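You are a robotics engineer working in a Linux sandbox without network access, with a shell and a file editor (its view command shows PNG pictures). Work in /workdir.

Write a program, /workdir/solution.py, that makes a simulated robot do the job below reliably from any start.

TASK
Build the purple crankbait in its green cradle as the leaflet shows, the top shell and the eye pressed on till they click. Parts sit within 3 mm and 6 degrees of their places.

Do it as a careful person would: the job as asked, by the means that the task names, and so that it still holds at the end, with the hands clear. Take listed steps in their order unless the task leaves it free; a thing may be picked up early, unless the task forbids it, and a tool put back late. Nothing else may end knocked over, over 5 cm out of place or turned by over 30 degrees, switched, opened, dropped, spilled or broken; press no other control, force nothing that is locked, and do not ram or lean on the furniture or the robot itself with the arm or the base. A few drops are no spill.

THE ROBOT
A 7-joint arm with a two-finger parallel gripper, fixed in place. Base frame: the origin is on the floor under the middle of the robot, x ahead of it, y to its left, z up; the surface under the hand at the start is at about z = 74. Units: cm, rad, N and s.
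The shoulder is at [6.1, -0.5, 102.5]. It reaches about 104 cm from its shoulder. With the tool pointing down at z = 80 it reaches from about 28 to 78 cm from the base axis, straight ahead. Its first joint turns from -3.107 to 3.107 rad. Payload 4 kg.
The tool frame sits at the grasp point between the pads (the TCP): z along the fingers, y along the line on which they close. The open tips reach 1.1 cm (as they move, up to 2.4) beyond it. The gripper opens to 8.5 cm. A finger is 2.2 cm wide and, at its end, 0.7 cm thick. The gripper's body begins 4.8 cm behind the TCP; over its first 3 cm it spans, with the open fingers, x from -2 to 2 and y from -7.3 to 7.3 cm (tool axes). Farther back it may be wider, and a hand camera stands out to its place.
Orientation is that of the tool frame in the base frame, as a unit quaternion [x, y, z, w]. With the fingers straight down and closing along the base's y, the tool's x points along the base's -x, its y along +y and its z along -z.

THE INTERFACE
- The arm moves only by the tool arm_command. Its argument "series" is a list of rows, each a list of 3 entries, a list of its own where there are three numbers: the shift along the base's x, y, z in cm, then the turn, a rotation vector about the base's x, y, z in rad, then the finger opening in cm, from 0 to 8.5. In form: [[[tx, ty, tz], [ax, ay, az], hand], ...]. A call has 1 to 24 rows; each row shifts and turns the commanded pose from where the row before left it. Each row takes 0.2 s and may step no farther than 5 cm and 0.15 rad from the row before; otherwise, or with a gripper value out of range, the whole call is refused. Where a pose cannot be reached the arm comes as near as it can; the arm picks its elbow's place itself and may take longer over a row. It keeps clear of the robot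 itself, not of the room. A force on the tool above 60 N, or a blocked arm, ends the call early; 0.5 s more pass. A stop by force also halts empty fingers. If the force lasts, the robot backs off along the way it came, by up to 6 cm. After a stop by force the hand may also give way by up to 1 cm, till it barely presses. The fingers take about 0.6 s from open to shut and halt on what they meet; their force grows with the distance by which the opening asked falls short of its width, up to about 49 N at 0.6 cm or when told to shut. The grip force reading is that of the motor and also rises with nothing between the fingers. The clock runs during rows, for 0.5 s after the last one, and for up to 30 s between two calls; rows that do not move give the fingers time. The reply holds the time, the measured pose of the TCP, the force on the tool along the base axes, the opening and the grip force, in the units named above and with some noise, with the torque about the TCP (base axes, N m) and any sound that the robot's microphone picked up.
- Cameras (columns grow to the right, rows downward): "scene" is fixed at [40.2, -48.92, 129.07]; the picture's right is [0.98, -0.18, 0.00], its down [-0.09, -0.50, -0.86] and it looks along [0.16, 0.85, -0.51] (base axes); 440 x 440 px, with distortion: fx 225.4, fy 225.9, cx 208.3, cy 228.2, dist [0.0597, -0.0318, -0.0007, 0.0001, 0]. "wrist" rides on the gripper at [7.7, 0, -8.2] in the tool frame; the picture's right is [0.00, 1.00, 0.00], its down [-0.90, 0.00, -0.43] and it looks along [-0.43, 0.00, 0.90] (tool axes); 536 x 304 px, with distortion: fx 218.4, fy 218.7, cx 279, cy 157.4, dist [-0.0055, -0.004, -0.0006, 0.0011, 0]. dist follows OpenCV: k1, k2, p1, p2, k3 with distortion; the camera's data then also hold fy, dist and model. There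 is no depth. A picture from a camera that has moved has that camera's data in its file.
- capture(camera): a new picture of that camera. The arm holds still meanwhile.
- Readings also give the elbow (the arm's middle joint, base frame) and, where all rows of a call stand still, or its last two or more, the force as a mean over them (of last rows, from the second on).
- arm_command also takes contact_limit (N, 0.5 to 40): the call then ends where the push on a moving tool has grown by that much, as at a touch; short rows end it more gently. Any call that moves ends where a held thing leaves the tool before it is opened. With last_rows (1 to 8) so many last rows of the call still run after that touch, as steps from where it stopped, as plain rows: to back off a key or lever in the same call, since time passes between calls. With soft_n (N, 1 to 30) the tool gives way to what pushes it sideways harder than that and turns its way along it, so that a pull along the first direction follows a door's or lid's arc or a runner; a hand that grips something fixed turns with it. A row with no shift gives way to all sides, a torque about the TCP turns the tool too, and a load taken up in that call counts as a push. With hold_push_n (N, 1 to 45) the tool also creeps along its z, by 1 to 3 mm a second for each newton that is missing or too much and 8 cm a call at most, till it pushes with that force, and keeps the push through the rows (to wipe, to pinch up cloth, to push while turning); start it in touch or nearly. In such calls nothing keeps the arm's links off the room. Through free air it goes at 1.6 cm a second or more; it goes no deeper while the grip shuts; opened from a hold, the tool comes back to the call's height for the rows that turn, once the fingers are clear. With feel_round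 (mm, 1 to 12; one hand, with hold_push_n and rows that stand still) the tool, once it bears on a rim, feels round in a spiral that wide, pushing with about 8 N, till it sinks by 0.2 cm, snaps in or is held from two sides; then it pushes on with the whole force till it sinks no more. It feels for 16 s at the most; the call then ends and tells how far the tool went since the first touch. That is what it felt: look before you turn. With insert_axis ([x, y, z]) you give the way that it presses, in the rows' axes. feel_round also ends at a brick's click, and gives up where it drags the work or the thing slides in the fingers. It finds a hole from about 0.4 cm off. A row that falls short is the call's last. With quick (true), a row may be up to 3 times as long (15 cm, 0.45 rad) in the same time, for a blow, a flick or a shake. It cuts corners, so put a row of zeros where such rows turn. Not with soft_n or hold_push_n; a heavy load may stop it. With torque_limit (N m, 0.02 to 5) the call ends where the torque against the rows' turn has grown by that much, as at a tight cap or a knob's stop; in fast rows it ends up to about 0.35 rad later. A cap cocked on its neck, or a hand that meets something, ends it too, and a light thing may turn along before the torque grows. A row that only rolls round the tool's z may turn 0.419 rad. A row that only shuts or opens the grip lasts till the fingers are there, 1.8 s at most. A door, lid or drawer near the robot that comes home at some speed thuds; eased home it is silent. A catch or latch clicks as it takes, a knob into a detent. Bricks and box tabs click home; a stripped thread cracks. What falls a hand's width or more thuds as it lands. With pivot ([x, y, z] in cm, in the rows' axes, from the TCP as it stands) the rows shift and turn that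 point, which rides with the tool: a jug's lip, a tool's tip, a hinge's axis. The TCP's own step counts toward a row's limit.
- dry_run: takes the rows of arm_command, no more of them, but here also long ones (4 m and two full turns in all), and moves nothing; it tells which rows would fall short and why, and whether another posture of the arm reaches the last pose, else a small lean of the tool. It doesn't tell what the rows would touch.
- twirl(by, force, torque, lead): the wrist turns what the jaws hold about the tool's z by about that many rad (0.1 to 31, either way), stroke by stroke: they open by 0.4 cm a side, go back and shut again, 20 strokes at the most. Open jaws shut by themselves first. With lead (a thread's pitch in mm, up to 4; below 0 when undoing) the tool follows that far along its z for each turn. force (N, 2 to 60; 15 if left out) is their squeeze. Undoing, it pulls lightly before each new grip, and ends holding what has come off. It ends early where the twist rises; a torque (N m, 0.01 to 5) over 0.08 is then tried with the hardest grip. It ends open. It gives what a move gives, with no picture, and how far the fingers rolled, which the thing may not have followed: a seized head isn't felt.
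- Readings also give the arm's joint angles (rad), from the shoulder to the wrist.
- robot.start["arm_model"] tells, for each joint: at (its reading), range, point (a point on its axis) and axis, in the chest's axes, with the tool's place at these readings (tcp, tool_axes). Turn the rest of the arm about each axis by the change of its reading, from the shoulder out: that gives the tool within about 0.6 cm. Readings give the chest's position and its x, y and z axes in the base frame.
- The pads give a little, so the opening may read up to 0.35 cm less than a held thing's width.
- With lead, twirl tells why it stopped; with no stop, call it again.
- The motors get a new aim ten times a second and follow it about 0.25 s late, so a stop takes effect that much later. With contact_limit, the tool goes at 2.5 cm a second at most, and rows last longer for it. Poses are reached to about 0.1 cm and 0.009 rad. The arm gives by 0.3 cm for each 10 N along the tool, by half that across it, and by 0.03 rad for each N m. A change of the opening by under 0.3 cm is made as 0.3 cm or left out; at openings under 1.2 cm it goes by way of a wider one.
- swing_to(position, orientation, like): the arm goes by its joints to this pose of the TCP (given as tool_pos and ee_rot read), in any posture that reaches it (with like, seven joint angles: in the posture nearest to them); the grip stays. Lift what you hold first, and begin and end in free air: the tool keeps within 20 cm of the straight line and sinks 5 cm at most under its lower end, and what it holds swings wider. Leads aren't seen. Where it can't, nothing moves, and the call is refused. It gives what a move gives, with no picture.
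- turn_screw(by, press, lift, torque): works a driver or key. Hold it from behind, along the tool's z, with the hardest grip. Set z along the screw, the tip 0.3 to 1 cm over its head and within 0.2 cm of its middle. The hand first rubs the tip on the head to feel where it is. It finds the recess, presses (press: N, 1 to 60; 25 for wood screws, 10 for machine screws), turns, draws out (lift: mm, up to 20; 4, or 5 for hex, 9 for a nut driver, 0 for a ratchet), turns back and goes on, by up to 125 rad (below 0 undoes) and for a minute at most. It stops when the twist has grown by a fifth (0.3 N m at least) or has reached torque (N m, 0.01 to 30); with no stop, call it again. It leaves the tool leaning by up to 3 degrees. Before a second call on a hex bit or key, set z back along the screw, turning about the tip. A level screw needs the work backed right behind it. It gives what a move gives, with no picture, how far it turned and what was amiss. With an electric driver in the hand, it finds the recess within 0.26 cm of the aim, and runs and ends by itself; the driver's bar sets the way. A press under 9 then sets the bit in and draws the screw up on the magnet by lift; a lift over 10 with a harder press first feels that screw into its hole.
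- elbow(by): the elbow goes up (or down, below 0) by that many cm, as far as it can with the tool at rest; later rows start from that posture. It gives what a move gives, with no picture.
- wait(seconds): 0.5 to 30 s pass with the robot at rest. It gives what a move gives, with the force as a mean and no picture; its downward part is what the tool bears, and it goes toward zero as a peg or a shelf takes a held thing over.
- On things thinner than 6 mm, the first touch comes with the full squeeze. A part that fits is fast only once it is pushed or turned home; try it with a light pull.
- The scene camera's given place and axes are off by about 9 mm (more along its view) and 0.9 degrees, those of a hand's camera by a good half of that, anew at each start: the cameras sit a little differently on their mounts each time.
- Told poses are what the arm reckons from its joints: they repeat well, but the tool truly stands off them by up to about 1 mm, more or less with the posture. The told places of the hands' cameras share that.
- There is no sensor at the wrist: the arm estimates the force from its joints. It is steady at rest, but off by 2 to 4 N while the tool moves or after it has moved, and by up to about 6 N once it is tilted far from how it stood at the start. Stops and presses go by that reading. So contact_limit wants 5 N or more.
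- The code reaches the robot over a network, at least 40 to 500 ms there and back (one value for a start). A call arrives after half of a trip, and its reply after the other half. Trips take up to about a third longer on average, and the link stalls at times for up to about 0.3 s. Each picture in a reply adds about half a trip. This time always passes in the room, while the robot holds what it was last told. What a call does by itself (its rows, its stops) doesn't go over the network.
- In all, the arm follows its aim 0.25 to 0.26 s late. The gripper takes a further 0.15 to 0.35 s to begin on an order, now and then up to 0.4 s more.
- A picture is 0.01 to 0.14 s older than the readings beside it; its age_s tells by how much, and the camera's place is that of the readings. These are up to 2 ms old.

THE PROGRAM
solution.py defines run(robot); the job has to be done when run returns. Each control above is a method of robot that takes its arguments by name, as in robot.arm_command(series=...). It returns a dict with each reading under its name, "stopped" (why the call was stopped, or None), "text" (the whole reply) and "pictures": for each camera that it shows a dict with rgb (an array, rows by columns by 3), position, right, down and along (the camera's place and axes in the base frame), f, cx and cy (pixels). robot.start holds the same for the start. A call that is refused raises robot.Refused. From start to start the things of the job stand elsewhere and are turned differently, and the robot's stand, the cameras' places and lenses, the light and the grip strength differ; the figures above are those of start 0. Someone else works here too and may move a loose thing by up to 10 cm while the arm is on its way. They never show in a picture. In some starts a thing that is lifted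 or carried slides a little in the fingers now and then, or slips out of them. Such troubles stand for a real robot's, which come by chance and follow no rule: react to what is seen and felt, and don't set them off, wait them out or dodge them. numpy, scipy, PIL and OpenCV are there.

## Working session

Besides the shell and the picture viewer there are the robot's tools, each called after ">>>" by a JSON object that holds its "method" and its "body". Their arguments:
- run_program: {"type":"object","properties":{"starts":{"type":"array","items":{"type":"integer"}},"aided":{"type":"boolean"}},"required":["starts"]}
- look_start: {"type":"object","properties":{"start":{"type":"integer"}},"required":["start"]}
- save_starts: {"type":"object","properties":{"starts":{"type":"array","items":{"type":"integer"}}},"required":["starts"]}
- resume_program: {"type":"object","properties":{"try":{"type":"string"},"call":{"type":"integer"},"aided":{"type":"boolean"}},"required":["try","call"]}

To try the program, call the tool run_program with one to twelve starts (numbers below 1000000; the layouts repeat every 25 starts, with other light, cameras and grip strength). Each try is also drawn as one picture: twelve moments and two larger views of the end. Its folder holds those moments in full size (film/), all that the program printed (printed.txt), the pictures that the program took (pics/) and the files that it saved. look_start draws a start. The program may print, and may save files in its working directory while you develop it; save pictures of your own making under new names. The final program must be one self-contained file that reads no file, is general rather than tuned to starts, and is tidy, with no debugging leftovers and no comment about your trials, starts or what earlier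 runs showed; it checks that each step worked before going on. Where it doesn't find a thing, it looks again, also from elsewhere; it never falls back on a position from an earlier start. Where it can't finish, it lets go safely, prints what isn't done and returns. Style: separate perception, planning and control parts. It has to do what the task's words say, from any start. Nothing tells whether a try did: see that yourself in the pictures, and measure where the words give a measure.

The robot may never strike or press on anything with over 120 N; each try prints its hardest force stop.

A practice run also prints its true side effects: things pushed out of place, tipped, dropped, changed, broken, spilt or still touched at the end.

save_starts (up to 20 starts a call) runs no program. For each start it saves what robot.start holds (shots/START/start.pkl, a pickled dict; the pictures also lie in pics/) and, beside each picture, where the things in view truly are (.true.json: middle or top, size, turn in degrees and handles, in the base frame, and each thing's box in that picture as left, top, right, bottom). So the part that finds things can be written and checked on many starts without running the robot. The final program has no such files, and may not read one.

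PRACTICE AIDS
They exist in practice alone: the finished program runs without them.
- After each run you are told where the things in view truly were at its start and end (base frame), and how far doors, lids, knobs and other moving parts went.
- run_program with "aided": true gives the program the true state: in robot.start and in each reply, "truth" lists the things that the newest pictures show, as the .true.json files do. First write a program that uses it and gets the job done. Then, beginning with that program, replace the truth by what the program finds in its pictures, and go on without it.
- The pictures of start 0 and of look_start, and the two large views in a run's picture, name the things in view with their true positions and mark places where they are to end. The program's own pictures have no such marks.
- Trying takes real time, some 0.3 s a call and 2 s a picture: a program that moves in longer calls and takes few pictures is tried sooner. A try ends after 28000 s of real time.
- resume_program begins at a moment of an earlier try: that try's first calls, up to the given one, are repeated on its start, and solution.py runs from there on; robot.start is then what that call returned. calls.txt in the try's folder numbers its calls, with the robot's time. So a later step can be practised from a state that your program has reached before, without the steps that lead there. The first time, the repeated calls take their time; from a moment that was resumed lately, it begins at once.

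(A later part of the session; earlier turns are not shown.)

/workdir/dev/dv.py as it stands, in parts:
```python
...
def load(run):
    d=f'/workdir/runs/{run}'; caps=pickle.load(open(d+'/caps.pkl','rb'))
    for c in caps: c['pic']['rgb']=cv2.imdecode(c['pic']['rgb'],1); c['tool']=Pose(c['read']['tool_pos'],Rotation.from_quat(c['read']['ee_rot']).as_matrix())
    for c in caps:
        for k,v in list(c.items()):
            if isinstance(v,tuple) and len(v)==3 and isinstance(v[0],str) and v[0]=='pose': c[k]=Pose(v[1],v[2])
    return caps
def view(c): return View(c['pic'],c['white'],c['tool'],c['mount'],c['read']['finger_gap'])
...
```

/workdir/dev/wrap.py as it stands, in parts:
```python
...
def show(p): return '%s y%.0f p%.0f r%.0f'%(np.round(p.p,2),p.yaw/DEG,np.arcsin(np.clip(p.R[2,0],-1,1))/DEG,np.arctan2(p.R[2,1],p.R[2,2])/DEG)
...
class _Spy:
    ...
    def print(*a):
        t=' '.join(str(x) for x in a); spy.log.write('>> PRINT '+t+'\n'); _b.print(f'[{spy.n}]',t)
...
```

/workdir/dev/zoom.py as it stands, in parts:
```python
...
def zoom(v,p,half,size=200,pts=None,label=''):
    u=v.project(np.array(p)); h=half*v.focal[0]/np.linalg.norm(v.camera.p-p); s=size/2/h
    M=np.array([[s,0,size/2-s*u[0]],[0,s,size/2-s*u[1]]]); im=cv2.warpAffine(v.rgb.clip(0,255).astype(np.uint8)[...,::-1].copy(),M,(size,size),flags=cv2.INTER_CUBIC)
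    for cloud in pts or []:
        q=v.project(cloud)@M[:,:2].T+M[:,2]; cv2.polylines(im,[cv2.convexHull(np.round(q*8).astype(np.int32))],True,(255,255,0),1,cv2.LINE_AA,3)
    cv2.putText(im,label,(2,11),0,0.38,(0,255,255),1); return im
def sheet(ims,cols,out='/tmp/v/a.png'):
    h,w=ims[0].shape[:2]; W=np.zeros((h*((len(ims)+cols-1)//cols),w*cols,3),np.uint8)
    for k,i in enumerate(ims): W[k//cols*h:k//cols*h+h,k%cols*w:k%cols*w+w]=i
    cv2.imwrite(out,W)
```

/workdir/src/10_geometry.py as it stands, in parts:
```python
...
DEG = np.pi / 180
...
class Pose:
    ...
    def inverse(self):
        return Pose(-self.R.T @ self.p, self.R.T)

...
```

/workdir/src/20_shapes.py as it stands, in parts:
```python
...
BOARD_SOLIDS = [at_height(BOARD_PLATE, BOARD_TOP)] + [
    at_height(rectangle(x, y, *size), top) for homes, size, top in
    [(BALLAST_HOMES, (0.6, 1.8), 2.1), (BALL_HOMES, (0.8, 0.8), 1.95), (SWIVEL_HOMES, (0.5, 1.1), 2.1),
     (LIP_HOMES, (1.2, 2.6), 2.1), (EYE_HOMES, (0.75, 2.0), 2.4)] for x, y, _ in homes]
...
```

```bash
cd /workdir && cat src/80_job.py; cat dev/wrap.py; cat src/*.py > solution.py
```

```text
# ======================================================================================
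# The job
# ======================================================================================

def rings(*radii):
    return [radius * direction(k * np.pi / 4)[:2] for radius in radii for k in (0, 4, 2, 6, 1, 5, 3, 7)]


# Shifts, in a part's own frame, that are tried in turn where it catches on the rim of its seat.
LENGTHWISE = [(x, 0) for x in (0, 0.13, -0.13, 0.26, -0.26, 0.4, -0.4)]
SHIFTS = {
    OPEN_SHELL: [(0, 0)] + rings(0.2),
    BALLAST: LENGTHWISE, BALL: LENGTHWISE[:3], SWIVEL: LENGTHWISE,
    LIP: [(x, y) for xs, ys in [((0, 0.2), (0, 0.06, -0.06)), ((0.1,), (0.12, -0.12, 0.19, -0.19)),
                                ((0.4,), (0, 0.07, -0.07))] for x in xs for y in ys],
    TOP_SHELL: [LIP_SLOT.R[:2, :2] @ (along, across) for along, acrosses in
                [(0, (0.04, 0.1, -0.02, 0.07, 0.01, 0.16, -0.08)), (0.12, (0.07, 0)), (-0.12, (0.07, 0))]
                for across in acrosses],
    EYE: [(0, 0)] + rings(0.11, 0.22, 0.33)}


class Job:
    """Does the next step that is still open, and after a trouble looks at everything anew."""

    MOST_TROUBLES = 16

    def __init__(self, robot):
        self.site, self.arm = Site(), Arm(robot)
        self.eyes = Eyes(robot, self.arm, self.site)
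        self.planner = Planner(self.arm.kinematics, self.site)
        self.hands = Hands(self.arm, self.eyes, self.planner, self.site)
        self.failures = (Trouble, robot.Refused)
        self.clicks_before_eye = 0
        self.shaken = False

    def build(self):
        for _ in range(self.MOST_TROUBLES):
            try:
                self.hands.empty()
                self.survey()
                while self.site.undone():
                    self.next_step()
                return
            except self.failures as trouble:
                print(f"Trouble: {trouble}")
                if isinstance(trouble, Hopeless):
                    return

    def withdraw(self):
        """Lets go of anything that is held and takes the hand clear of the work."""
        for step in (self.hands.empty, self.hands.empty, lambda: self.arm.rise(TABLE + 22)):
            try:
                step()
            except self.failures as trouble:
                print(f"Trouble: {trouble}")

    def survey(self):
        site, eyes = self.site, self.eyes
        if not eyes.calibrated:
            eyes.calibrate()
        elif not site.shell_seated:
            eyes.find(CRADLE, site.at[CRADLE].p)
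        cradle = site.at[CRADLE].p
        for thing, aside, outward in [(TOP_SHELL, 0.48, 10), (OPEN_SHELL, 0.52, 10), (BOARD, -0.45, 0)]:
            if thing is not OPEN_SHELL or not site.top_laid:
                eyes.find(thing, site.at[thing].p if thing in site.at else eyes.beside(cradle, aside, outward))
            if thing is TOP_SHELL and site.top_shell_in_the_way():
                self.shaken = True
                self.hands.set_aside(TOP_SHELL)

    def next_step(self):
        site = self.site
        waiting = [part for part in site.parts if part.seat is None]
        if not site.shell_seated:
            self.seat_open_shell()
        elif waiting and (waiting[0].kind is not EYE or site.top_pressed):
            self.seat_fitting(waiting[0])
        elif not site.top_laid:
            if self.fittings_sit_well():
                self.lay_top_shell()
        elif not site.top_pressed:
            self.press_top_shell()
        else:
            self.press_eye()

    def look_at_lure(self):
        """A close view of the lure, in which its pose is measured anew."""
        lure = self.site.lure
        self.arm.go(self.planner.stand_off(self.planner.tips_on(self.site.at[lure], self.arm.pose), 0, 8))
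        view = self.eyes.look()
        if not self.eyes.track(lure, view, SETTLED):
            raise Trouble(f"the {lure.name} is not where it was")
        return view

    def seat_open_shell(self):
        site, hands = self.site, self.hands
        hold = hands.take_shell(OPEN_SHELL, site.at[CRADLE] * SHELL_IN_CRADLE)
        hold = hands.bring(CRADLE, lambda base: self.planner.stand_off(base * SHELL_IN_CRADLE * hold.inverse()), hold)
        goal = site.at[CRADLE] * SHELL_IN_CRADLE
        hands.lower(goal, hold, 1.0, SHIFTS[OPEN_SHELL], 0.2)
        hands.let_go(1.0)
        site.update(OPEN_SHELL, goal)
        heights = [hands.height_at(goal * Pose((x, 0, 0))) for x in (-3, 2)]
        self.look_at_lure()
        pose = site.at[OPEN_SHELL]
        if np.abs(heights).max() > 0.3 or pose.distance(goal) > 0.45 or pose.angle(goal) > 3 * DEG:
            raise Trouble("the open shell does not sit in the cradle")
        site.face_z = goal.p[2] + np.mean(heights)
        site.update(OPEN_SHELL, pose)

    def seat_fitting(self, part):
        site, hands, kind = self.site, self.hands, part.kind
        if part.astray is not None and self.found_in_seat(part):
            return
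        seat = site.free_seats(kind)[0]
        grip = self.planner.seating_grip(part, seat)
        part.attempts += 1
        if part.attempts > 12:
            raise Hopeless(f"a {kind.name} cannot be brought into its seat")
        if grip is None:
            return hands.turn_part(part)
        hold = hands.take_part(part, grip)
        tool = grip.goal * hold.inverse()
        hands.bring(site.lure, lambda base: self.planner.stand_off(base * tool, 0 if kind is LIP else 1), hold)
        goal = site.at[site.lure] * grip.goal
        # The fingers may come down on the shell first; the part then drops the rest of the way.
        fingers_first = max(0, -lowest_tip(hold.inverse(), kind.width)) * (kind is not LIP)
        hands.lower(goal, hold, kind.depth + 0.35, SHIFTS[kind], (fingers_first + kind.depth) / 2)
        hands.let_go(0.4)
        site.left_at(part, goal.p)
        if self.sits_in(kind, seat):
            part.astray, part.seat = None, seat

    def found_in_seat(self, part):
        """Finds a fitting that is astray. True if it has fallen into a seat of its kind."""
        site, kind = self.site, part.kind
        while True:
            self.eyes.find_part(part)
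            lure = site.at[site.lure]
            seats = [seat for other in SEATS for seat in site.free_seats(other)
                     if (other is EYE) == site.top_laid and level_distance(lure(seat.p), part.astray.p) < 0.6]
            if not seats:
                return False
            if seats[0] in SEATS[kind] and self.sits_in(kind, seats[0]):
                part.astray, part.seat = None, seats[0]
                return True
            # An empty pocket can look like a grey part.
            if kind not in (BALLAST, BALL) or self.hands.height_at(lure * seats[0]) > 0.25:
                self.eyes.find_part(part)
                return False
            part.not_at.append(part.astray.p)

    def sits_in(self, kind, seat):
        """Whether a fitting sits home in a seat, by feel and by sight."""
        pose = self.site.at[self.site.lure] * seat
        if kind in (BALLAST, BALL, SWIVEL) and not -0.3 < self.hands.height_at(pose) - kind.depth < 0.17:
            return False
        return kind in (BALLAST, BALL) or self.eyes.shows_seated(kind, pose)

    def fittings_sit_well(self):
        """Looks the filled shell over before it is closed; a part that is amiss counts as astray."""
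        view = self.look_at_lure()
        inside = [part for part in self.site.parts if part.seat is not None]
        for part in inside:
            pose = self.site.pose_of(part)
            doubtful = self.shaken or part.kind.check([view], pose).score < part.kind.sure
            if doubtful and not self.sits_in(part.kind, part.seat):
                self.site.left_at(part, pose.p)
        self.shaken = False
        return all(part.seat is not None for part in inside)

    def lay_top_shell(self):
        site, hands = self.site, self.hands
        hold = hands.take_shell(TOP_SHELL, site.at[OPEN_SHELL])
        hold = hands.bring(OPEN_SHELL, lambda base: self.planner.stand_aside(base * hold.inverse()), hold)
        hands.lower(site.at[OPEN_SHELL], hold, 1.2, SHIFTS[TOP_SHELL], 0.36)
        hands.let_go(1.0)
        site.update(TOP_SHELL, site.at[OPEN_SHELL])
        seen = self.eyes.track(TOP_SHELL, self.eyes.look(), STANDING)
        if not seen or level_distance(site.at[TOP_SHELL].p, site.at[OPEN_SHELL].p) > 0.6:
            raise Trouble("the top shell does not lie on the open shell")
        site.top_laid = True
        site.update(TOP_SHELL, site.at[OPEN_SHELL])

    def press_top_shell(self):
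        site, clicks = self.site, self.arm.clicks
        for x in (-0.6, -3.8, 2.6, -0.6):
            if self.hands.feel(site.at[TOP_SHELL] * Pose((x, 0, SHELL_DEPTH))) < 0.8:
                self.arm.press()
            self.arm.lift(2.0)
            if self.arm.clicks > clicks:
                site.top_pressed, self.clicks_before_eye = True, self.arm.clicks
                return
        site.top_laid = False
        raise Trouble("the top shell did not click")

    def press_eye(self):
        eye = self.site.parts[-1]
        pose = self.site.pose_of(eye)
        height = self.hands.feel(pose * Pose(Z * EYE_HEAD[:, 2].max()))
        if self.arm.clicks == self.clicks_before_eye and height > -0.3:
            self.arm.press()
        self.arm.lift(2.0)
        if not self.sits_in(EYE, eye.seat):
            self.site.left_at(eye, pose.p)
            raise Trouble("the eye is not in its hole")
        if self.arm.clicks == self.clicks_before_eye:
            raise Trouble("the eye did not click")
        self.site.eye_pressed = True


def run(robot):
    job = Job(robot)
    try:
        job.build()
    finally:
        job.withdraw()
    undone = job.site.undone()
    print(f"Not done: {'; '.join(undone)}." if undone else "The crankbait is built.")



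import pickle as _pickle, traceback as _tb, time as _time, builtins as _b
np.set_printoptions(suppress=True, precision=2, linewidth=170)
def show(p): return '%s y%.0f p%.0f r%.0f'%(np.round(p.p,2),p.yaw/DEG,np.arcsin(np.clip(p.R[2,0],-1,1))/DEG,np.arctan2(p.R[2,1],p.R[2,2])/DEG)
def _s(x):
    if isinstance(x,Pose): return show(x)
    if isinstance(x,(Thing,Kind)): return x.name
    if isinstance(x,Part): return x.kind.name+('@'+show(x.astray) if x.astray else '')
    if isinstance(x,Grip): return 'Grip(c%.1f %s w%.2f s%.2f hold %s)'%(x.cost,show(x.tool),x.width,x.span,show(x.hold.inverse()))
    if isinstance(x,Sighting): return 'S(%.2f %s)'%(x.score,show(x.pose))
    if isinstance(x,Fit): return 'Fit(%.2f %d %s)'%(x.share,x.count,show(x.pose))
    if isinstance(x,(float,np.floating)): return '%.2f'%x
    if isinstance(x,(bool,np.bool_,int)) or x is None or isinstance(x,np.ndarray) and x.size<7: return str(x)
    if isinstance(x,list) and x and isinstance(x[0],(Sighting,Fit)): return ' '.join(_s(y) for y in x[:3])
    return '.'
STACK=[]
def _trace(cls,*names,enter=False):
    for name in names:
        def mk(f,name):
            def g(self,*a,**k):
                head='  '*len(STACK)+name+'('+', '.join(_s(x) for x in a)+')'
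                if enter: SPY.log.write('>> '+head+'\n')
                STACK.append(name+' '+next((_s(x).split('@')[0] for x in a if isinstance(x,(Thing,Kind,Part))),'')); t=_time.process_time()
                try: r=f(self,*a,**k)
                finally: STACK.pop()
                if not enter or r is not None: SPY.log.write('>> %s = %s [%.1fs]\n'%(head,_s(r),_time.process_time()-t))
                return r
            return g
        setattr(cls,name,mk(getattr(cls,name),name))
_trace(Job,'survey','seat_open_shell','seat_fitting','found_in_seat','fittings_sit_well','lay_top_shell','press_top_shell','press_eye',enter=True)
_trace(Job,'sits_in'); _trace(Hands,'set_aside','turn_part',enter=True); _trace(Hands,'_grasp_shell','take_part','bring','_touch_down','feel')
_trace(Eyes,'find','find_part',enter=True); _trace(Eyes,'_sightings','_bears_fittings','shows_seated','track','held_shell'); _trace(Planner,'seating_grip','turning_grip','bare_spot'); _trace(Arm,'press')
def _quiet(cls,name,parents):
    f=getattr(cls,name)
    def g(self,*a,**k):
        r=f(self,*a,**k)
        if STACK and STACK[-1].split()[0] in parents: SPY.log.write('>> %s%s %s %s d%s\n'%('  '*len(STACK),name,self.name,_s(r),a[1].step_to(r.pose)))
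        return r
    setattr(cls,name,g)
_quiet(Thing,'fit',('track','held_shell','find')); _trace(Thing,'candidates'); _quiet(Kind,'refine',('shows_seated','take_part','fittings_sit_well','_bears_fittings'))
class _Spy:
    def __init__(s, robot):
        s._r=robot; s.start=robot.start; s.Refused=robot.Refused; s.caps=[]; s.last=robot.start; s.n=0; s.log=open('log.txt','w'); s.truth=robot.start.get('truth')
    def __getattr__(s, name):
        f=getattr(s._r,name)
        def g(**kw):
            try: r=f(**kw)
            except s._r.Refused as e:
                s.log.write(f'   REFUSED {name} {e}\n'); raise
            s.n+=1
            if name=='capture':
                p=dict(r['pictures'][kw['camera']]); p['rgb']=cv2.imencode('.png',np.asarray(p['rgb']))[1]
                s.truth=r.get('truth')
                s.caps.append(dict(n=s.n,cam=kw['camera'],pic=p,truth=r.get('truth'),read={k:v for k,v in s.last.items() if k not in('pictures','truth','text')}))
                note(tag='/'.join(x.strip() for x in STACK),mount=JOB.eyes.mount,white=JOB.eyes.white,**{k.name:v for k,v in JOB.site.at.items()})
                s.log.write(f'{s.n} capture #{len(s.caps)-1}\n')
            elif 'tool_pos' in r:
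                s.last=r
                known=('time_s','tool_pos','ee_rot','contact_force','moment','finger_gap','gripper_force','joint','elbow','chest')
                extra=[l for l in r['text'].split('\n') if not l.startswith(known)]
                o={k:v for k,v in kw.items() if k not in('series','like','position','orientation')}
                if 'series' in kw: o['d']=np.round(np.sum([x[0] for x in kw['series']],0),2).tolist(); o['g']=round(kw['series'][-1][2],2)
                s.log.write(f"{s.n} {name[:5]} t{r['time_s']} {o} p{r['tool_pos']} F{r['contact_force']} gap {r['finger_gap']}/{r['gripper_force']} q3 {r['joint angles'][2]} q7 {r['joint angles'][6]} {' | '.join(x[:130] for x in extra)}\n")
            s.log.flush()
            return r
        return g
_run=run; _init=Job.__init__
def _new(self,robot):
    global JOB
    JOB=self; _init(self,robot)
Job.__init__=_new
def run(robot):
    global print, SPY
    SPY=spy=_Spy(robot)
    def print(*a):
        t=' '.join(str(x) for x in a); spy.log.write('>> PRINT '+t+'\n'); _b.print(f'[{spy.n}]',t)
    try: _run(spy)
    except Exception: _b.print(_tb.format_exc()[-900:]); spy.log.write('>> CRASH '+_tb.format_exc())
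    finally: _pickle.dump(spy.caps,open('caps.pkl','wb')); spy.log.close()
def note(**kw): SPY.caps[-1].update({k:(('pose',v.p,v.R) if isinstance(v,Pose) else v) for k,v in kw.items()})
```

```bash
cd /workdir && cat dev/z1.py dev/dv.py dev/zoom.py dev/tr.sh dev/ed.py; ls dev; grep -n "PRINT" runs/022_start6/log.txt | head -30
```

```text
# z1.py run call x y half [n] : zooms of the last n captures before a call
exec(open('/workdir/dev/zoom.py').read())
ims=[]
for a in sys.argv[1:]:
    run,call,x,y,z,half,n=a.split(','); caps=[c for c in load(run) if c['n']<=int(call)][-int(n):]
    ims+=[zoom(view(c),np.array([x,y,z],float),float(half),260,label='%s #%d'%(run[-7:],c['n'])) for c in caps]
    print([(t['name'][:12],t['centre'],t['yaw'],t['tilt'],t['foot_top_z']) for t in caps[-1]['truth'] or [] if np.hypot(t['centre'][0]-float(x),t['centre'][1]-float(y))<2.5 and max(t['size'])<18])
sheet(ims,min(len(ims),6 if len(ims)%3==0 else 4))
import glob,pickle,json,sys
for _f in sorted(glob.glob('/workdir/src/*.py')): exec(compile(open(_f).read(),_f,'exec'))
np.set_printoptions(suppress=True,precision=3,linewidth=170)
def show(p): return '%s yaw %.2f pitch %.2f roll %.2f'%(np.round(p.p,3),p.yaw/DEG,np.arcsin(p.R[2,0])/DEG,np.arcsin(p.R[2,1])/DEG)
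def draw(view,items,sc=3,mask=True):
    im=view.rgb.clip(0,255).astype(np.uint8).copy()
    if mask: im[view.clear==0,2]=np.minimum(im[view.clear==0,2].astype(int)+50,255)
    im=cv2.resize(im,None,fx=sc,fy=sc,interpolation=cv2.INTER_CUBIC)
    for edges,pose in items:
        for e in edges:
            for u in view.project(pose(e.seen_from(pose.inverse()(view.camera.p))[0])):
                cv2.circle(im,tuple(np.round(((u.clip(-999,999)+.5)*sc-.5)*8).astype(int).tolist()),8,(255,0,0),-1,cv2.LINE_AA,3)
    return np.ascontiguousarray(im[...,::-1])
def load(run):
    d=f'/workdir/runs/{run}'; caps=pickle.load(open(d+'/caps.pkl','rb'))
    for c in caps: c['pic']['rgb']=cv2.imdecode(c['pic']['rgb'],1); c['tool']=Pose(c['read']['tool_pos'],Rotation.from_quat(c['read']['ee_rot']).as_matrix())
    for c in caps:
        for k,v in list(c.items()):
            if isinstance(v,tuple) and len(v)==3 and isinstance(v[0],str) and v[0]=='pose': c[k]=Pose(v[1],v[2])
    return caps
def view(c): return View(c['pic'],c['white'],c['tool'],c['mount'],c['read']['finger_gap'])
MOUNT0=Pose((7.7, 0, -8.2), turn(-Y * 25.5 * DEG) @ turn(Z * np.pi / 2))
def mkview(c,e=np.zeros(6),w=np.ones(3)): return View(c['pic'],w,c['tool'],MOUNT0.nudged(np.array(e)),c['read']['finger_gap'])
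exec(open('/workdir/dev/dv.py').read())
def zoom(v,p,half,size=200,pts=None,label=''):
    u=v.project(np.array(p)); h=half*v.focal[0]/np.linalg.norm(v.camera.p-p); s=size/2/h
    M=np.array([[s,0,size/2-s*u[0]],[0,s,size/2-s*u[1]]]); im=cv2.warpAffine(v.rgb.clip(0,255).astype(np.uint8)[...,::-1].copy(),M,(size,size),flags=cv2.INTER_CUBIC)
    for cloud in pts or []:
        q=v.project(cloud)@M[:,:2].T+M[:,2]; cv2.polylines(im,[cv2.convexHull(np.round(q*8).astype(np.int32))],True,(255,255,0),1,cv2.LINE_AA,3)
    cv2.putText(im,label,(2,11),0,0.38,(0,255,255),1); return im
def sheet(ims,cols,out='/tmp/v/a.png'):
    h,w=ims[0].shape[:2]; W=np.zeros((h*((len(ims)+cols-1)//cols),w*cols,3),np.uint8)
    for k,i in enumerate(ims): W[k//cols*h:k//cols*h+h,k%cols*w:k%cols*w+w]=i
    cv2.imwrite(out,W)
#!/bin/bash
# tr.sh run from to [regex] : trace lines between two call numbers
awk -v a=$2 -v b=$3 '/^[0-9]/{n=$1} n>=a && n<=b' /workdir/runs/$1/log.txt | sed -e "s/'contact_limit'/CL/; s/stopped in row \([0-9]*\): the force on the tool changed.*/TOUCH/; s/mean force.*//; s/ q3 .* q7 [-0-9.]*//; s/arm_c t[0-9.]* //; s/'//g; s/  */ /g; s/\[0\.[0-9]s\]//; s/^>> //" | grep -E "${4:-^[a-zA-Z_]|TOUCH}" | cut -c1-${5:-200}
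def sub(path, old, new):
    s=open('/workdir/'+path).read(); assert s.count(old)==1,(path,old,s.count(old)); open('/workdir/'+path,'w').write(s.replace(old,new))
ba.py
crop.py
dv.py
ed.py
lg.sh
mk.sh
mont.py
o1.py
o2.py
o_end.py
off.py
old_parts.py
prof.py
slides.py
state.py
t1.py
t2.py
t3.py
t4.py
t5.py
t6.py
t7.py
t8.py
t9.py
tags.py
tr.sh
wrap.py
x1.py
x10.py
x11.py
x2.py
x3.py
x4.py
x5.py
x6.py
x7.py
x8.py
x9.py
xlib.py
z1.py
zoom.py
374:>> PRINT Trouble: the part slipped out of the fingers
430:>> PRINT Trouble: the fingers do not get down beside a swivel
476:>> PRINT Trouble: the fingers do not get down beside a swivel
522:>> PRINT Trouble: the fingers do not get down beside a swivel
573:>> PRINT Trouble: the fingers do not get down beside a swivel
620:>> PRINT Trouble: the fingers do not get down beside a swivel
666:>> PRINT Trouble: the fingers do not get down beside a swivel
716:>> PRINT Trouble: the fingers do not get down beside a swivel
763:>> PRINT Trouble: the fingers do not get down beside a swivel
814:>> PRINT Trouble: the fingers do not get down beside a swivel
863:>> PRINT Trouble: the fingers do not get down beside a swivel
910:>> PRINT Trouble: the fingers do not get down beside a swivel
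949:>> PRINT Trouble: a swivel cannot be brought into its seat
957:>> PRINT Not done: one swivel is not in its seat; one swivel is not in its seat; one diving lip is not in its seat; one eye is not in its seat; the top shell is not pressed on; the eye is not pressed in.
```

```bash
cd /workdir && dev/tr.sh 022_start6 395 432 . 220 | tail -42; cat > dev/t10.py <<'E'
exec(open('/workdir/dev/zoom.py').read())
caps=load('022_start6')
cs=[c for c in caps if 'find_part' in c['tag'] and c['n']<430][-3:]
ims=[]
for c in cs:
    b=c['fittings board']; v=view(c)
    print(c['n'],show(b))
    sw=[t for t in c['truth'] if 'swivel' in t['name']]
    for t in sw: print(t['name'],b.inverse()(np.array(t['centre'])),t['yaw'],t['size'])
    solids=[np.vstack([b(s),b(s*[1,1,0]+[0,0,1.2])]) for s in BOARD_SOLIDS[1:]]
    p=b(np.array([-2,-2.6,1.6]))
    ims+=[zoom(v,p,7,500,solids)]
for c in cs:
    ims+=[zoom(view(c),c['fittings board'](np.array([-2,-2.6,1.6])),7,500)]
sheet(ims,3)
E
python dev/t10.py
```

```text
407 swing t658.0 {} p[50.8, 32.25, 101.07] F[-0.9, -1.5, 2.0] gap 8.51/0.0 
408 capture #90
fit fittings board Fit(1.00 209 [58.1 37.51 73.96] y-57 p0 r-0) d[-0.01 -0. -0. -0. -0. 0. ]
409 swing t659.1 {} p[54.35, 26.7, 101.05] F[-1.3, -1.4, 1.2] gap 8.51/0.1 
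410 capture #91
fit fittings board Fit(0.99 405 [58.08 37.52 73.97] y-57 p0 r-0) d[-0.02 -0.01 0.01 -0. -0. -0. ]
_bears_fittings(., [58.08 37.52 73.97] y-57 p0 r-0) = True 
seat_fitting(swivel@[56.78 35.73 75.69] y-160 p0 r0)
found_in_seat(swivel@[56.78 35.73 75.69] y-160 p0 r0)
find_part(swivel@[56.78 35.73 75.69] y-160 p0 r0)
411 swing t665.8 {} p[56.77, 35.76, 86.94] F[-0.8, -1.2, 2.5] gap 8.51/0.0 
412 {d: [0.01, -0.03, -4.14], g: 8.5} p[56.74, 35.78, 82.8] F[-0.9, 0.3, 1.3] gap 8.51/0.1 
413 capture #92
414 {d: [0.01, -0.01, 0.0], g: 8.5} p[56.76, 35.82, 82.9] F[-0.6, -0.6, 2.7] gap 8.51/0.1 
415 capture #93
416 {d: [0.01, -0.02, -0.03], g: 8.5} p[56.81, 35.73, 82.81] F[-1.5, 0.2, 1.9] gap 8.51/0.0 
417 capture #94
_sightings(swivel@[56.78 35.73 75.69] y-160 p0 r0, ., [56.78 35.73 75.69], 3.50, 0.20) = S(0.59 [56.78 35.76 75.73] y-160 p0 r0) S(0.56 [56.77 35.76 75.69] y-160 p1 r-10) S(0.46 [56.8 35.78 75.73] y18 p0 r0) 
found_in_seat(swivel@[56.78 35.73 75.69] y-160 p0 r0) = False 
seating_grip(swivel@[56.78 35.76 75.73] y-160 p0 r0, [-1.09 -1.36 0. ] y-90 p0 r0) = Grip(c17.6 [-0.44 0. 2.23] y180 p8 r180 w0.90 s2.20 hold [-0.44 0. 2.23] y180 p8 r180) 
418 {d: [0.0, 0.0, 4.2], g: 8.5} p[56.75, 35.68, 87.08] F[0.6, -1.9, 1.5] gap 8.51/0.1 
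419 swing t681.3 {} p[57.2, 35.98, 87.05] F[0.1, -0.9, 2.4] gap 8.51/0.0 
420 {d: [-0.0, -0.08, -4.09], g: 2.2} p[57.18, 35.87, 82.93] F[-0.6, -0.6, 2.4] gap 2.24/0.1 
421 {d: [0.0, 0.01, -1.79], g: 2.2} p[57.16, 35.89, 81.13] F[-0.7, 0.5, 2.8] gap 2.2/0.0 
422 {CL: 6.0, d: [0.01, 0.0, -3.19], g: 2.2} p[57.09, 36.09, 78.68] F[-1.4, 1.0, 3.1] gap 2.24/0.6 TOUCH
423 {d: [0.0, 0.0, 0.0], g: 2.2} p[57.22, 35.82, 78.73] F[0.2, -0.3, 3.3] gap 2.2/0.0 
424 {d: [-0.0, 0.0, 3.0], g: 2.2} p[57.15, 35.89, 81.72] F[-1.9, -0.5, 1.3] gap 2.24/0.0 
PRINT Trouble: the fingers do not get down beside a swivel
survey()
find(top shell, [20.89 78.55 75.65])
425 {d: [-0.0, 0.0, 5.31], g: 2.2} p[57.15, 35.87, 87.02] F[0.0, 0.6, 1.4] gap 2.24/0.1 
426 swing t695.7 {} p[17.92, 62.93, 100.98] F[-1.3, -0.4, 1.3] gap 2.24/0.1 
427 {d: [0.0, 0.0, 0.0], g: 8.5} p[17.94, 62.89, 100.95] F[0.3, 0.6, 2.0] gap 8.47/0.1 
428 capture #95
fit top shell Fit(0.95 258 [20.88 78.58 75.49] y-34 p0 r2) d[-0.03 0.01 -0.16 0.01 0.01 0.01]
429 swing t699.0 {} p[25.4, 61.05, 100.96] F[-1.0, -1.6, 1.7] gap 8.47/0.0 
430 capture #96
fit top shell Fit(0.95 518 [20.84 78.5 75.65] y-34 p1 r1) d[ 0.01 -0.09 0.16 -0.01 -0.01 -0. ]
find(open shell, [35.77 58.98 77.17])
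431 swing t700.6 {} p[31.78, 50.91, 101.0] F[0.1, -1.1, 1.5] gap 8.47/0.0 
432 capture #97
fit open shell Fit(1.00 289 [35.85 59. 76.97] y-121 p-0 r-1) d[-0.06 0.06 -0.2 -0.03 0.01 -0. ]
413 [58.079 37.524 73.968] yaw -57.45 pitch 0.22 roll -0.38
brass swivel [ 0.54  -2.937  1.61 ] -161.0 [3.1, 1.0, 0.9]
brass swivel [ 4.042 -1.736  2.505] 32.0 [3.1, 1.0, 0.9]
415 [58.079 37.524 73.968] yaw -57.45 pitch 0.22 roll -0.38
brass swivel [ 0.54  -2.937  1.61 ] -161.0 [3.1, 1.0, 0.9]
brass swivel [ 4.042 -1.736  2.505] 32.0 [3.1, 1.0, 0.9]
417 [58.079 37.524 73.968] yaw -57.45 pitch 0.22 roll -0.38
brass swivel [ 0.54  -2.937  1.61 ] -161.0 [3.1, 1.0, 0.9]
brass swivel [ 4.042 -1.736  2.505] 32.0 [3.1, 1.0, 0.9]
```

View /tmp/v/a.png

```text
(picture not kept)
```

```bash
cd /workdir && grep -n "PRINT" runs/022_start10/log.txt | head -4; awk '/PRINT/{c++} c>=1 && c<=2' runs/022_start10/log.txt | grep -E "seating_grip|_sightings|contact_limit|PRINT|'g': 0\.|find\(fit|_bears" | cut -c1-260 | head -20
```

```text
349:>> PRINT Trouble: the part slipped out of the fingers
494:>> PRINT Trouble: the part slipped out of the fingers
548:>> PRINT Trouble: the fingers shut to 0.59 cm on a part 0.90 cm wide
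589:>> PRINT Trouble: a swivel lies where it cannot be gripped
>> PRINT Trouble: the part slipped out of the fingers
>>   find(fittings board, [ 60.74 -17.07  73.92])
>>     _bears_fittings(., [ 60.83 -17.09  73.97] y-94 p-0 r-0) = True [0.0s]
>>       _sightings(swivel@[ 58.2  -15.96  81.05] y0 p0 r0, ., [ 58.2  -15.96  74.  ], 19, 0.30) = S(0.55 [ 58.34 -19.04  75.65] y-133 p0 r0) S(0.50 [ 58.32 -19.03  75.74] y-133 p0 r-3) S(0.46 [ 58.36 -19.05  75.65] y47 p0 r0) [1.0s]
>>       _sightings(swivel@[ 58.2  -15.96  81.05] y0 p0 r0, ., [ 58.34 -19.04  75.65], 3.50, 0.20) = S(0.52 [ 58.34 -19.07  75.65] y-133 p0 r0) S(0.51 [ 58.35 -19.06  75.7 ] y-134 p6 r-8) S(0.46 [ 58.39 -19.03  75.65] y47 p0 r0) [1.4s]
>>   seating_grip(swivel@[ 58.34 -19.07  75.65] y-133 p0 r0, [-1.09 -1.36  0.  ] y-90 p0 r0) = Grip(c1.5 [-0.5   0.    2.15] y-180 p0 r180 w0.90 s1.60 hold [-0.5   0.    2.15] y180 p0 r180) [0.1s]
261 arm_c t428.4 {'contact_limit': 6.0, 'd': [0.0, 0.0, -3.2], 'g': 1.6} p[58.67, -18.7, 77.68] F[1.0, 1.0, 1.0] gap 1.61/0.1 q3 -0.007 q7 1.164 
262 arm_c t430.3 {'d': [0.0, 0.0, 0.0], 'g': 0.52} p[58.67, -18.7, 77.69] F[1.0, 1.0, 1.0] gap 0.88/32.3 q3 -0.007 q7 1.164 mean force: [0.98, 0.95, 1.02]
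263 arm_c t431.9 {'d': [0.0, 0.0, 1.5], 'g': 0.52} p[58.67, -18.73, 79.22] F[0.5, 0.4, -1.5] gap 0.88/33.0 q3 -0.009 q7 1.164 
264 arm_c t433.0 {'d': [0.0, 0.0, 4.22], 'g': 0.52} p[58.63, -18.65, 83.5] F[1.6, 0.1, -3.3] gap 0.88/32.5 q3 -0.014 q7 1.162 
265 arm_c t436.9 {'d': [0.0, 25.8, 0.0], 'g': 0.52} p[58.68, 7.11, 83.47] F[2.0, -1.2, -1.9] gap 0.88/33.0 q3 -0.305 q7 1.717 
266 arm_c t437.9 {'d': [-0.0, -0.0, -0.79], 'g': 0.52} p[58.67, 7.11, 82.63] F[-0.2, 0.9, 0.0] gap 0.88/32.5 q3 -0.302 q7 1.714 
268 arm_c t439.1 {'d': [-0.46, 0.8, -0.88], 'g': 0.52} p[58.22, 7.92, 81.77] F[1.9, -1.7, 0.4] gap 0.88/33.0 q3 -0.298 q7 1.689 
269 arm_c t440.2 {'d': [-0.0, -0.0, -1.79], 'g': 0.52} p[58.19, 7.89, 79.96] F[0.7, 1.1, 1.1] gap 0.88/33.2 q3 -0.291 q7 1.682 
270 arm_c t442.3 {'contact_limit': 6.0, 'd': [0.0, 0.0, -1.49], 'g': 0.52} p[58.21, 7.89, 79.62] F[0.4, 1.1, 1.3] gap 0.88/32.4 q3 -0.291 q7 1.682 stopped in row 6: the force on the tool changed by as much as was asked; the commanded pose now lies on the row's
271 arm_c t443.2 {'d': [0.06, -0.1, 0.39], 'g': 0.52} p[58.25, 7.78, 80.0] F[1.5, 1.1, -2.1] gap 0.88/32.9 q3 -0.298 q7 1.693 
272 arm_c t445.1 {'contact_limit': 6.0, 'd': [0.0, 0.0, -1.5], 'g': 0.52} p[58.33, 7.81, 79.63] F[0.9, -0.1, 1.3] gap 0.88/32.4 q3 -0.297 q7 1.691 stopped in row 6: the force on the tool changed by as much as was asked; the commanded pose now lies on the row's
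273 arm_c t446.0 {'d': [-0.19, 0.21, 0.38], 'g': 0.52} p[58.07, 7.96, 79.97] F[2.2, -0.1, -2.3] gap 0.88/33.1 q3 -0.288 q7 1.672 
274 arm_c t447.1 {'d': [0.02, 0.01, 0.01], 'g': 0.52} p[58.11, 7.98, 79.98] F[1.4, -0.5, -1.0] gap 0.88/32.8 q3 -0.29 q7 1.674 
275 arm_c t448.3 {'d': [0.01, 0.01, 0.01], 'g': 0.52} p[58.13, 8.05, 79.99] F[1.5, 1.2, 0.4] gap 0.88/32.6 q3 -0.295 q7 1.681 
```

```bash
cd /workdir && sed -n '520,589p' runs/022_start10/log.txt | grep -E "seating_grip|_sightings|contact_limit|PRINT|'g': 0\.|_bears" | cut -c1-250 | head -20; python - <<'E'
exec(open('/workdir/dev/dv.py').read())
caps=load('022_start10')
for c in caps[-22:]:
    if 'find_part' in c['tag']:
        b=c['fittings board']
        print(c['n'],[(t['centre'],b.inverse()(np.array(t['centre'])).round(2).tolist(),t['yaw'],t['tilt']) for t in c['truth'] if 'swivel' in t['name'] and t['centre'][2]<76.2], b.yaw/DEG)
E
```

```text
>>     _bears_fittings(., [ 60.83 -17.08  73.93] y-94 p-0 r-0) = True [0.0s]
>>       _sightings(swivel@[ 59.64 -17.3   81.13] y0 p0 r0, ., [ 59.64 -17.3   74.  ], 19, 0.30) = S(0.48 [ 57.24 -18.96  75.59] y-174 p0 r0) S(0.46 [ 57.23 -18.96  75.8 ] y-174 p2 r-1) S(0.41 [ 57.23 -18.96  75.59] y6 p0 r0) [1.0s]
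>>       _sightings(swivel@[ 59.64 -17.3   81.13] y0 p0 r0, ., [ 57.24 -18.96  75.59], 3.50, 0.20) = S(0.57 [ 57.21 -18.98  75.71] y-173 p2 r14) S(0.56 [ 57.2  -18.98  75.59] y-173 p0 r0) S(0.46 [ 57.24 -18.98  75.59] y7 p0 r0) [0.8s]
>>   seating_grip(swivel@[ 57.21 -18.98  75.71] y-173 p2 r14, [7.22 0.   0.  ] y0 p0 r0) = Grip(c3.6 [-0.19  0.53  2.09] y-0 p-2 r166 w0.90 s1.60 hold [-0.19 -0.    2.16] y-0 p-2 r180) [0.1s]
363 arm_c t594.5 {'contact_limit': 6.0, 'd': [0.0, -0.0, -3.2], 'g': 1.6} p[57.45, -18.93, 78.11] F[0.9, 1.3, 1.7] gap 1.57/0.1 q3 0.026 q7 -2.648 stopped in row 22: the force on the tool changed by as much as was asked; the commanded pose now lies o
364 arm_c t596.8 {'d': [0.0, 0.0, 0.0], 'g': 0.52} p[57.52, -19.09, 78.36] F[0.4, -0.5, 4.4] gap 0.59/0.8 q3 0.028 q7 -2.648 mean force: [0.24, 0.39, 3.99]
>> PRINT Trouble: the fingers shut to 0.59 cm on a part 0.90 cm wide
>>     _bears_fittings(., [ 60.83 -17.11  73.94] y-94 p0 r-0) = True [0.0s]
>>       _sightings(swivel@[ 57.21 -18.98  75.71] y-173 p2 r14, ., [ 57.21 -18.98  75.71], 3.50, 0.20) = S(0.59 [ 57.3  -19.46  75.61] y-174 p0 r0) S(0.58 [ 57.35 -19.47  75.76] y-173 p2 r-3) S(0.44 [ 57.34 -19.46  75.61] y9 p0 r0) [0.8s]
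>>   seating_grip(swivel@[ 57.3  -19.46  75.61] y-174 p0 r0, [7.22 0.   0.  ] y0 p0 r0) = None [0.1s]
>> PRINT Trouble: a swivel lies where it cannot be gripped
547 [([56.4, -19.6, 75.6], [2.79, -4.26, 1.67], -173.0, 165)] -93.98538708624653
563 [([56.4, -19.6, 75.6], [2.79, -4.25, 1.65], -173.0, 165)] -93.93872047218238
565 [([56.4, -19.6, 75.6], [2.79, -4.25, 1.65], -173.0, 165)] -93.93872047218238
567 [([56.4, -19.6, 75.6], [2.79, -4.25, 1.65], -173.0, 165)] -93.93872047218238
583 [([56.4, -19.6, 75.6], [2.83, -4.27, 1.66], -173.0, 165)] -93.90961188515332
585 [([56.4, -19.6, 75.6], [2.83, -4.27, 1.66], -173.0, 165)] -93.90961188515332
587 [([56.4, -19.6, 75.6], [2.83, -4.27, 1.66], -173.0, 165)] -93.90961188515332
```

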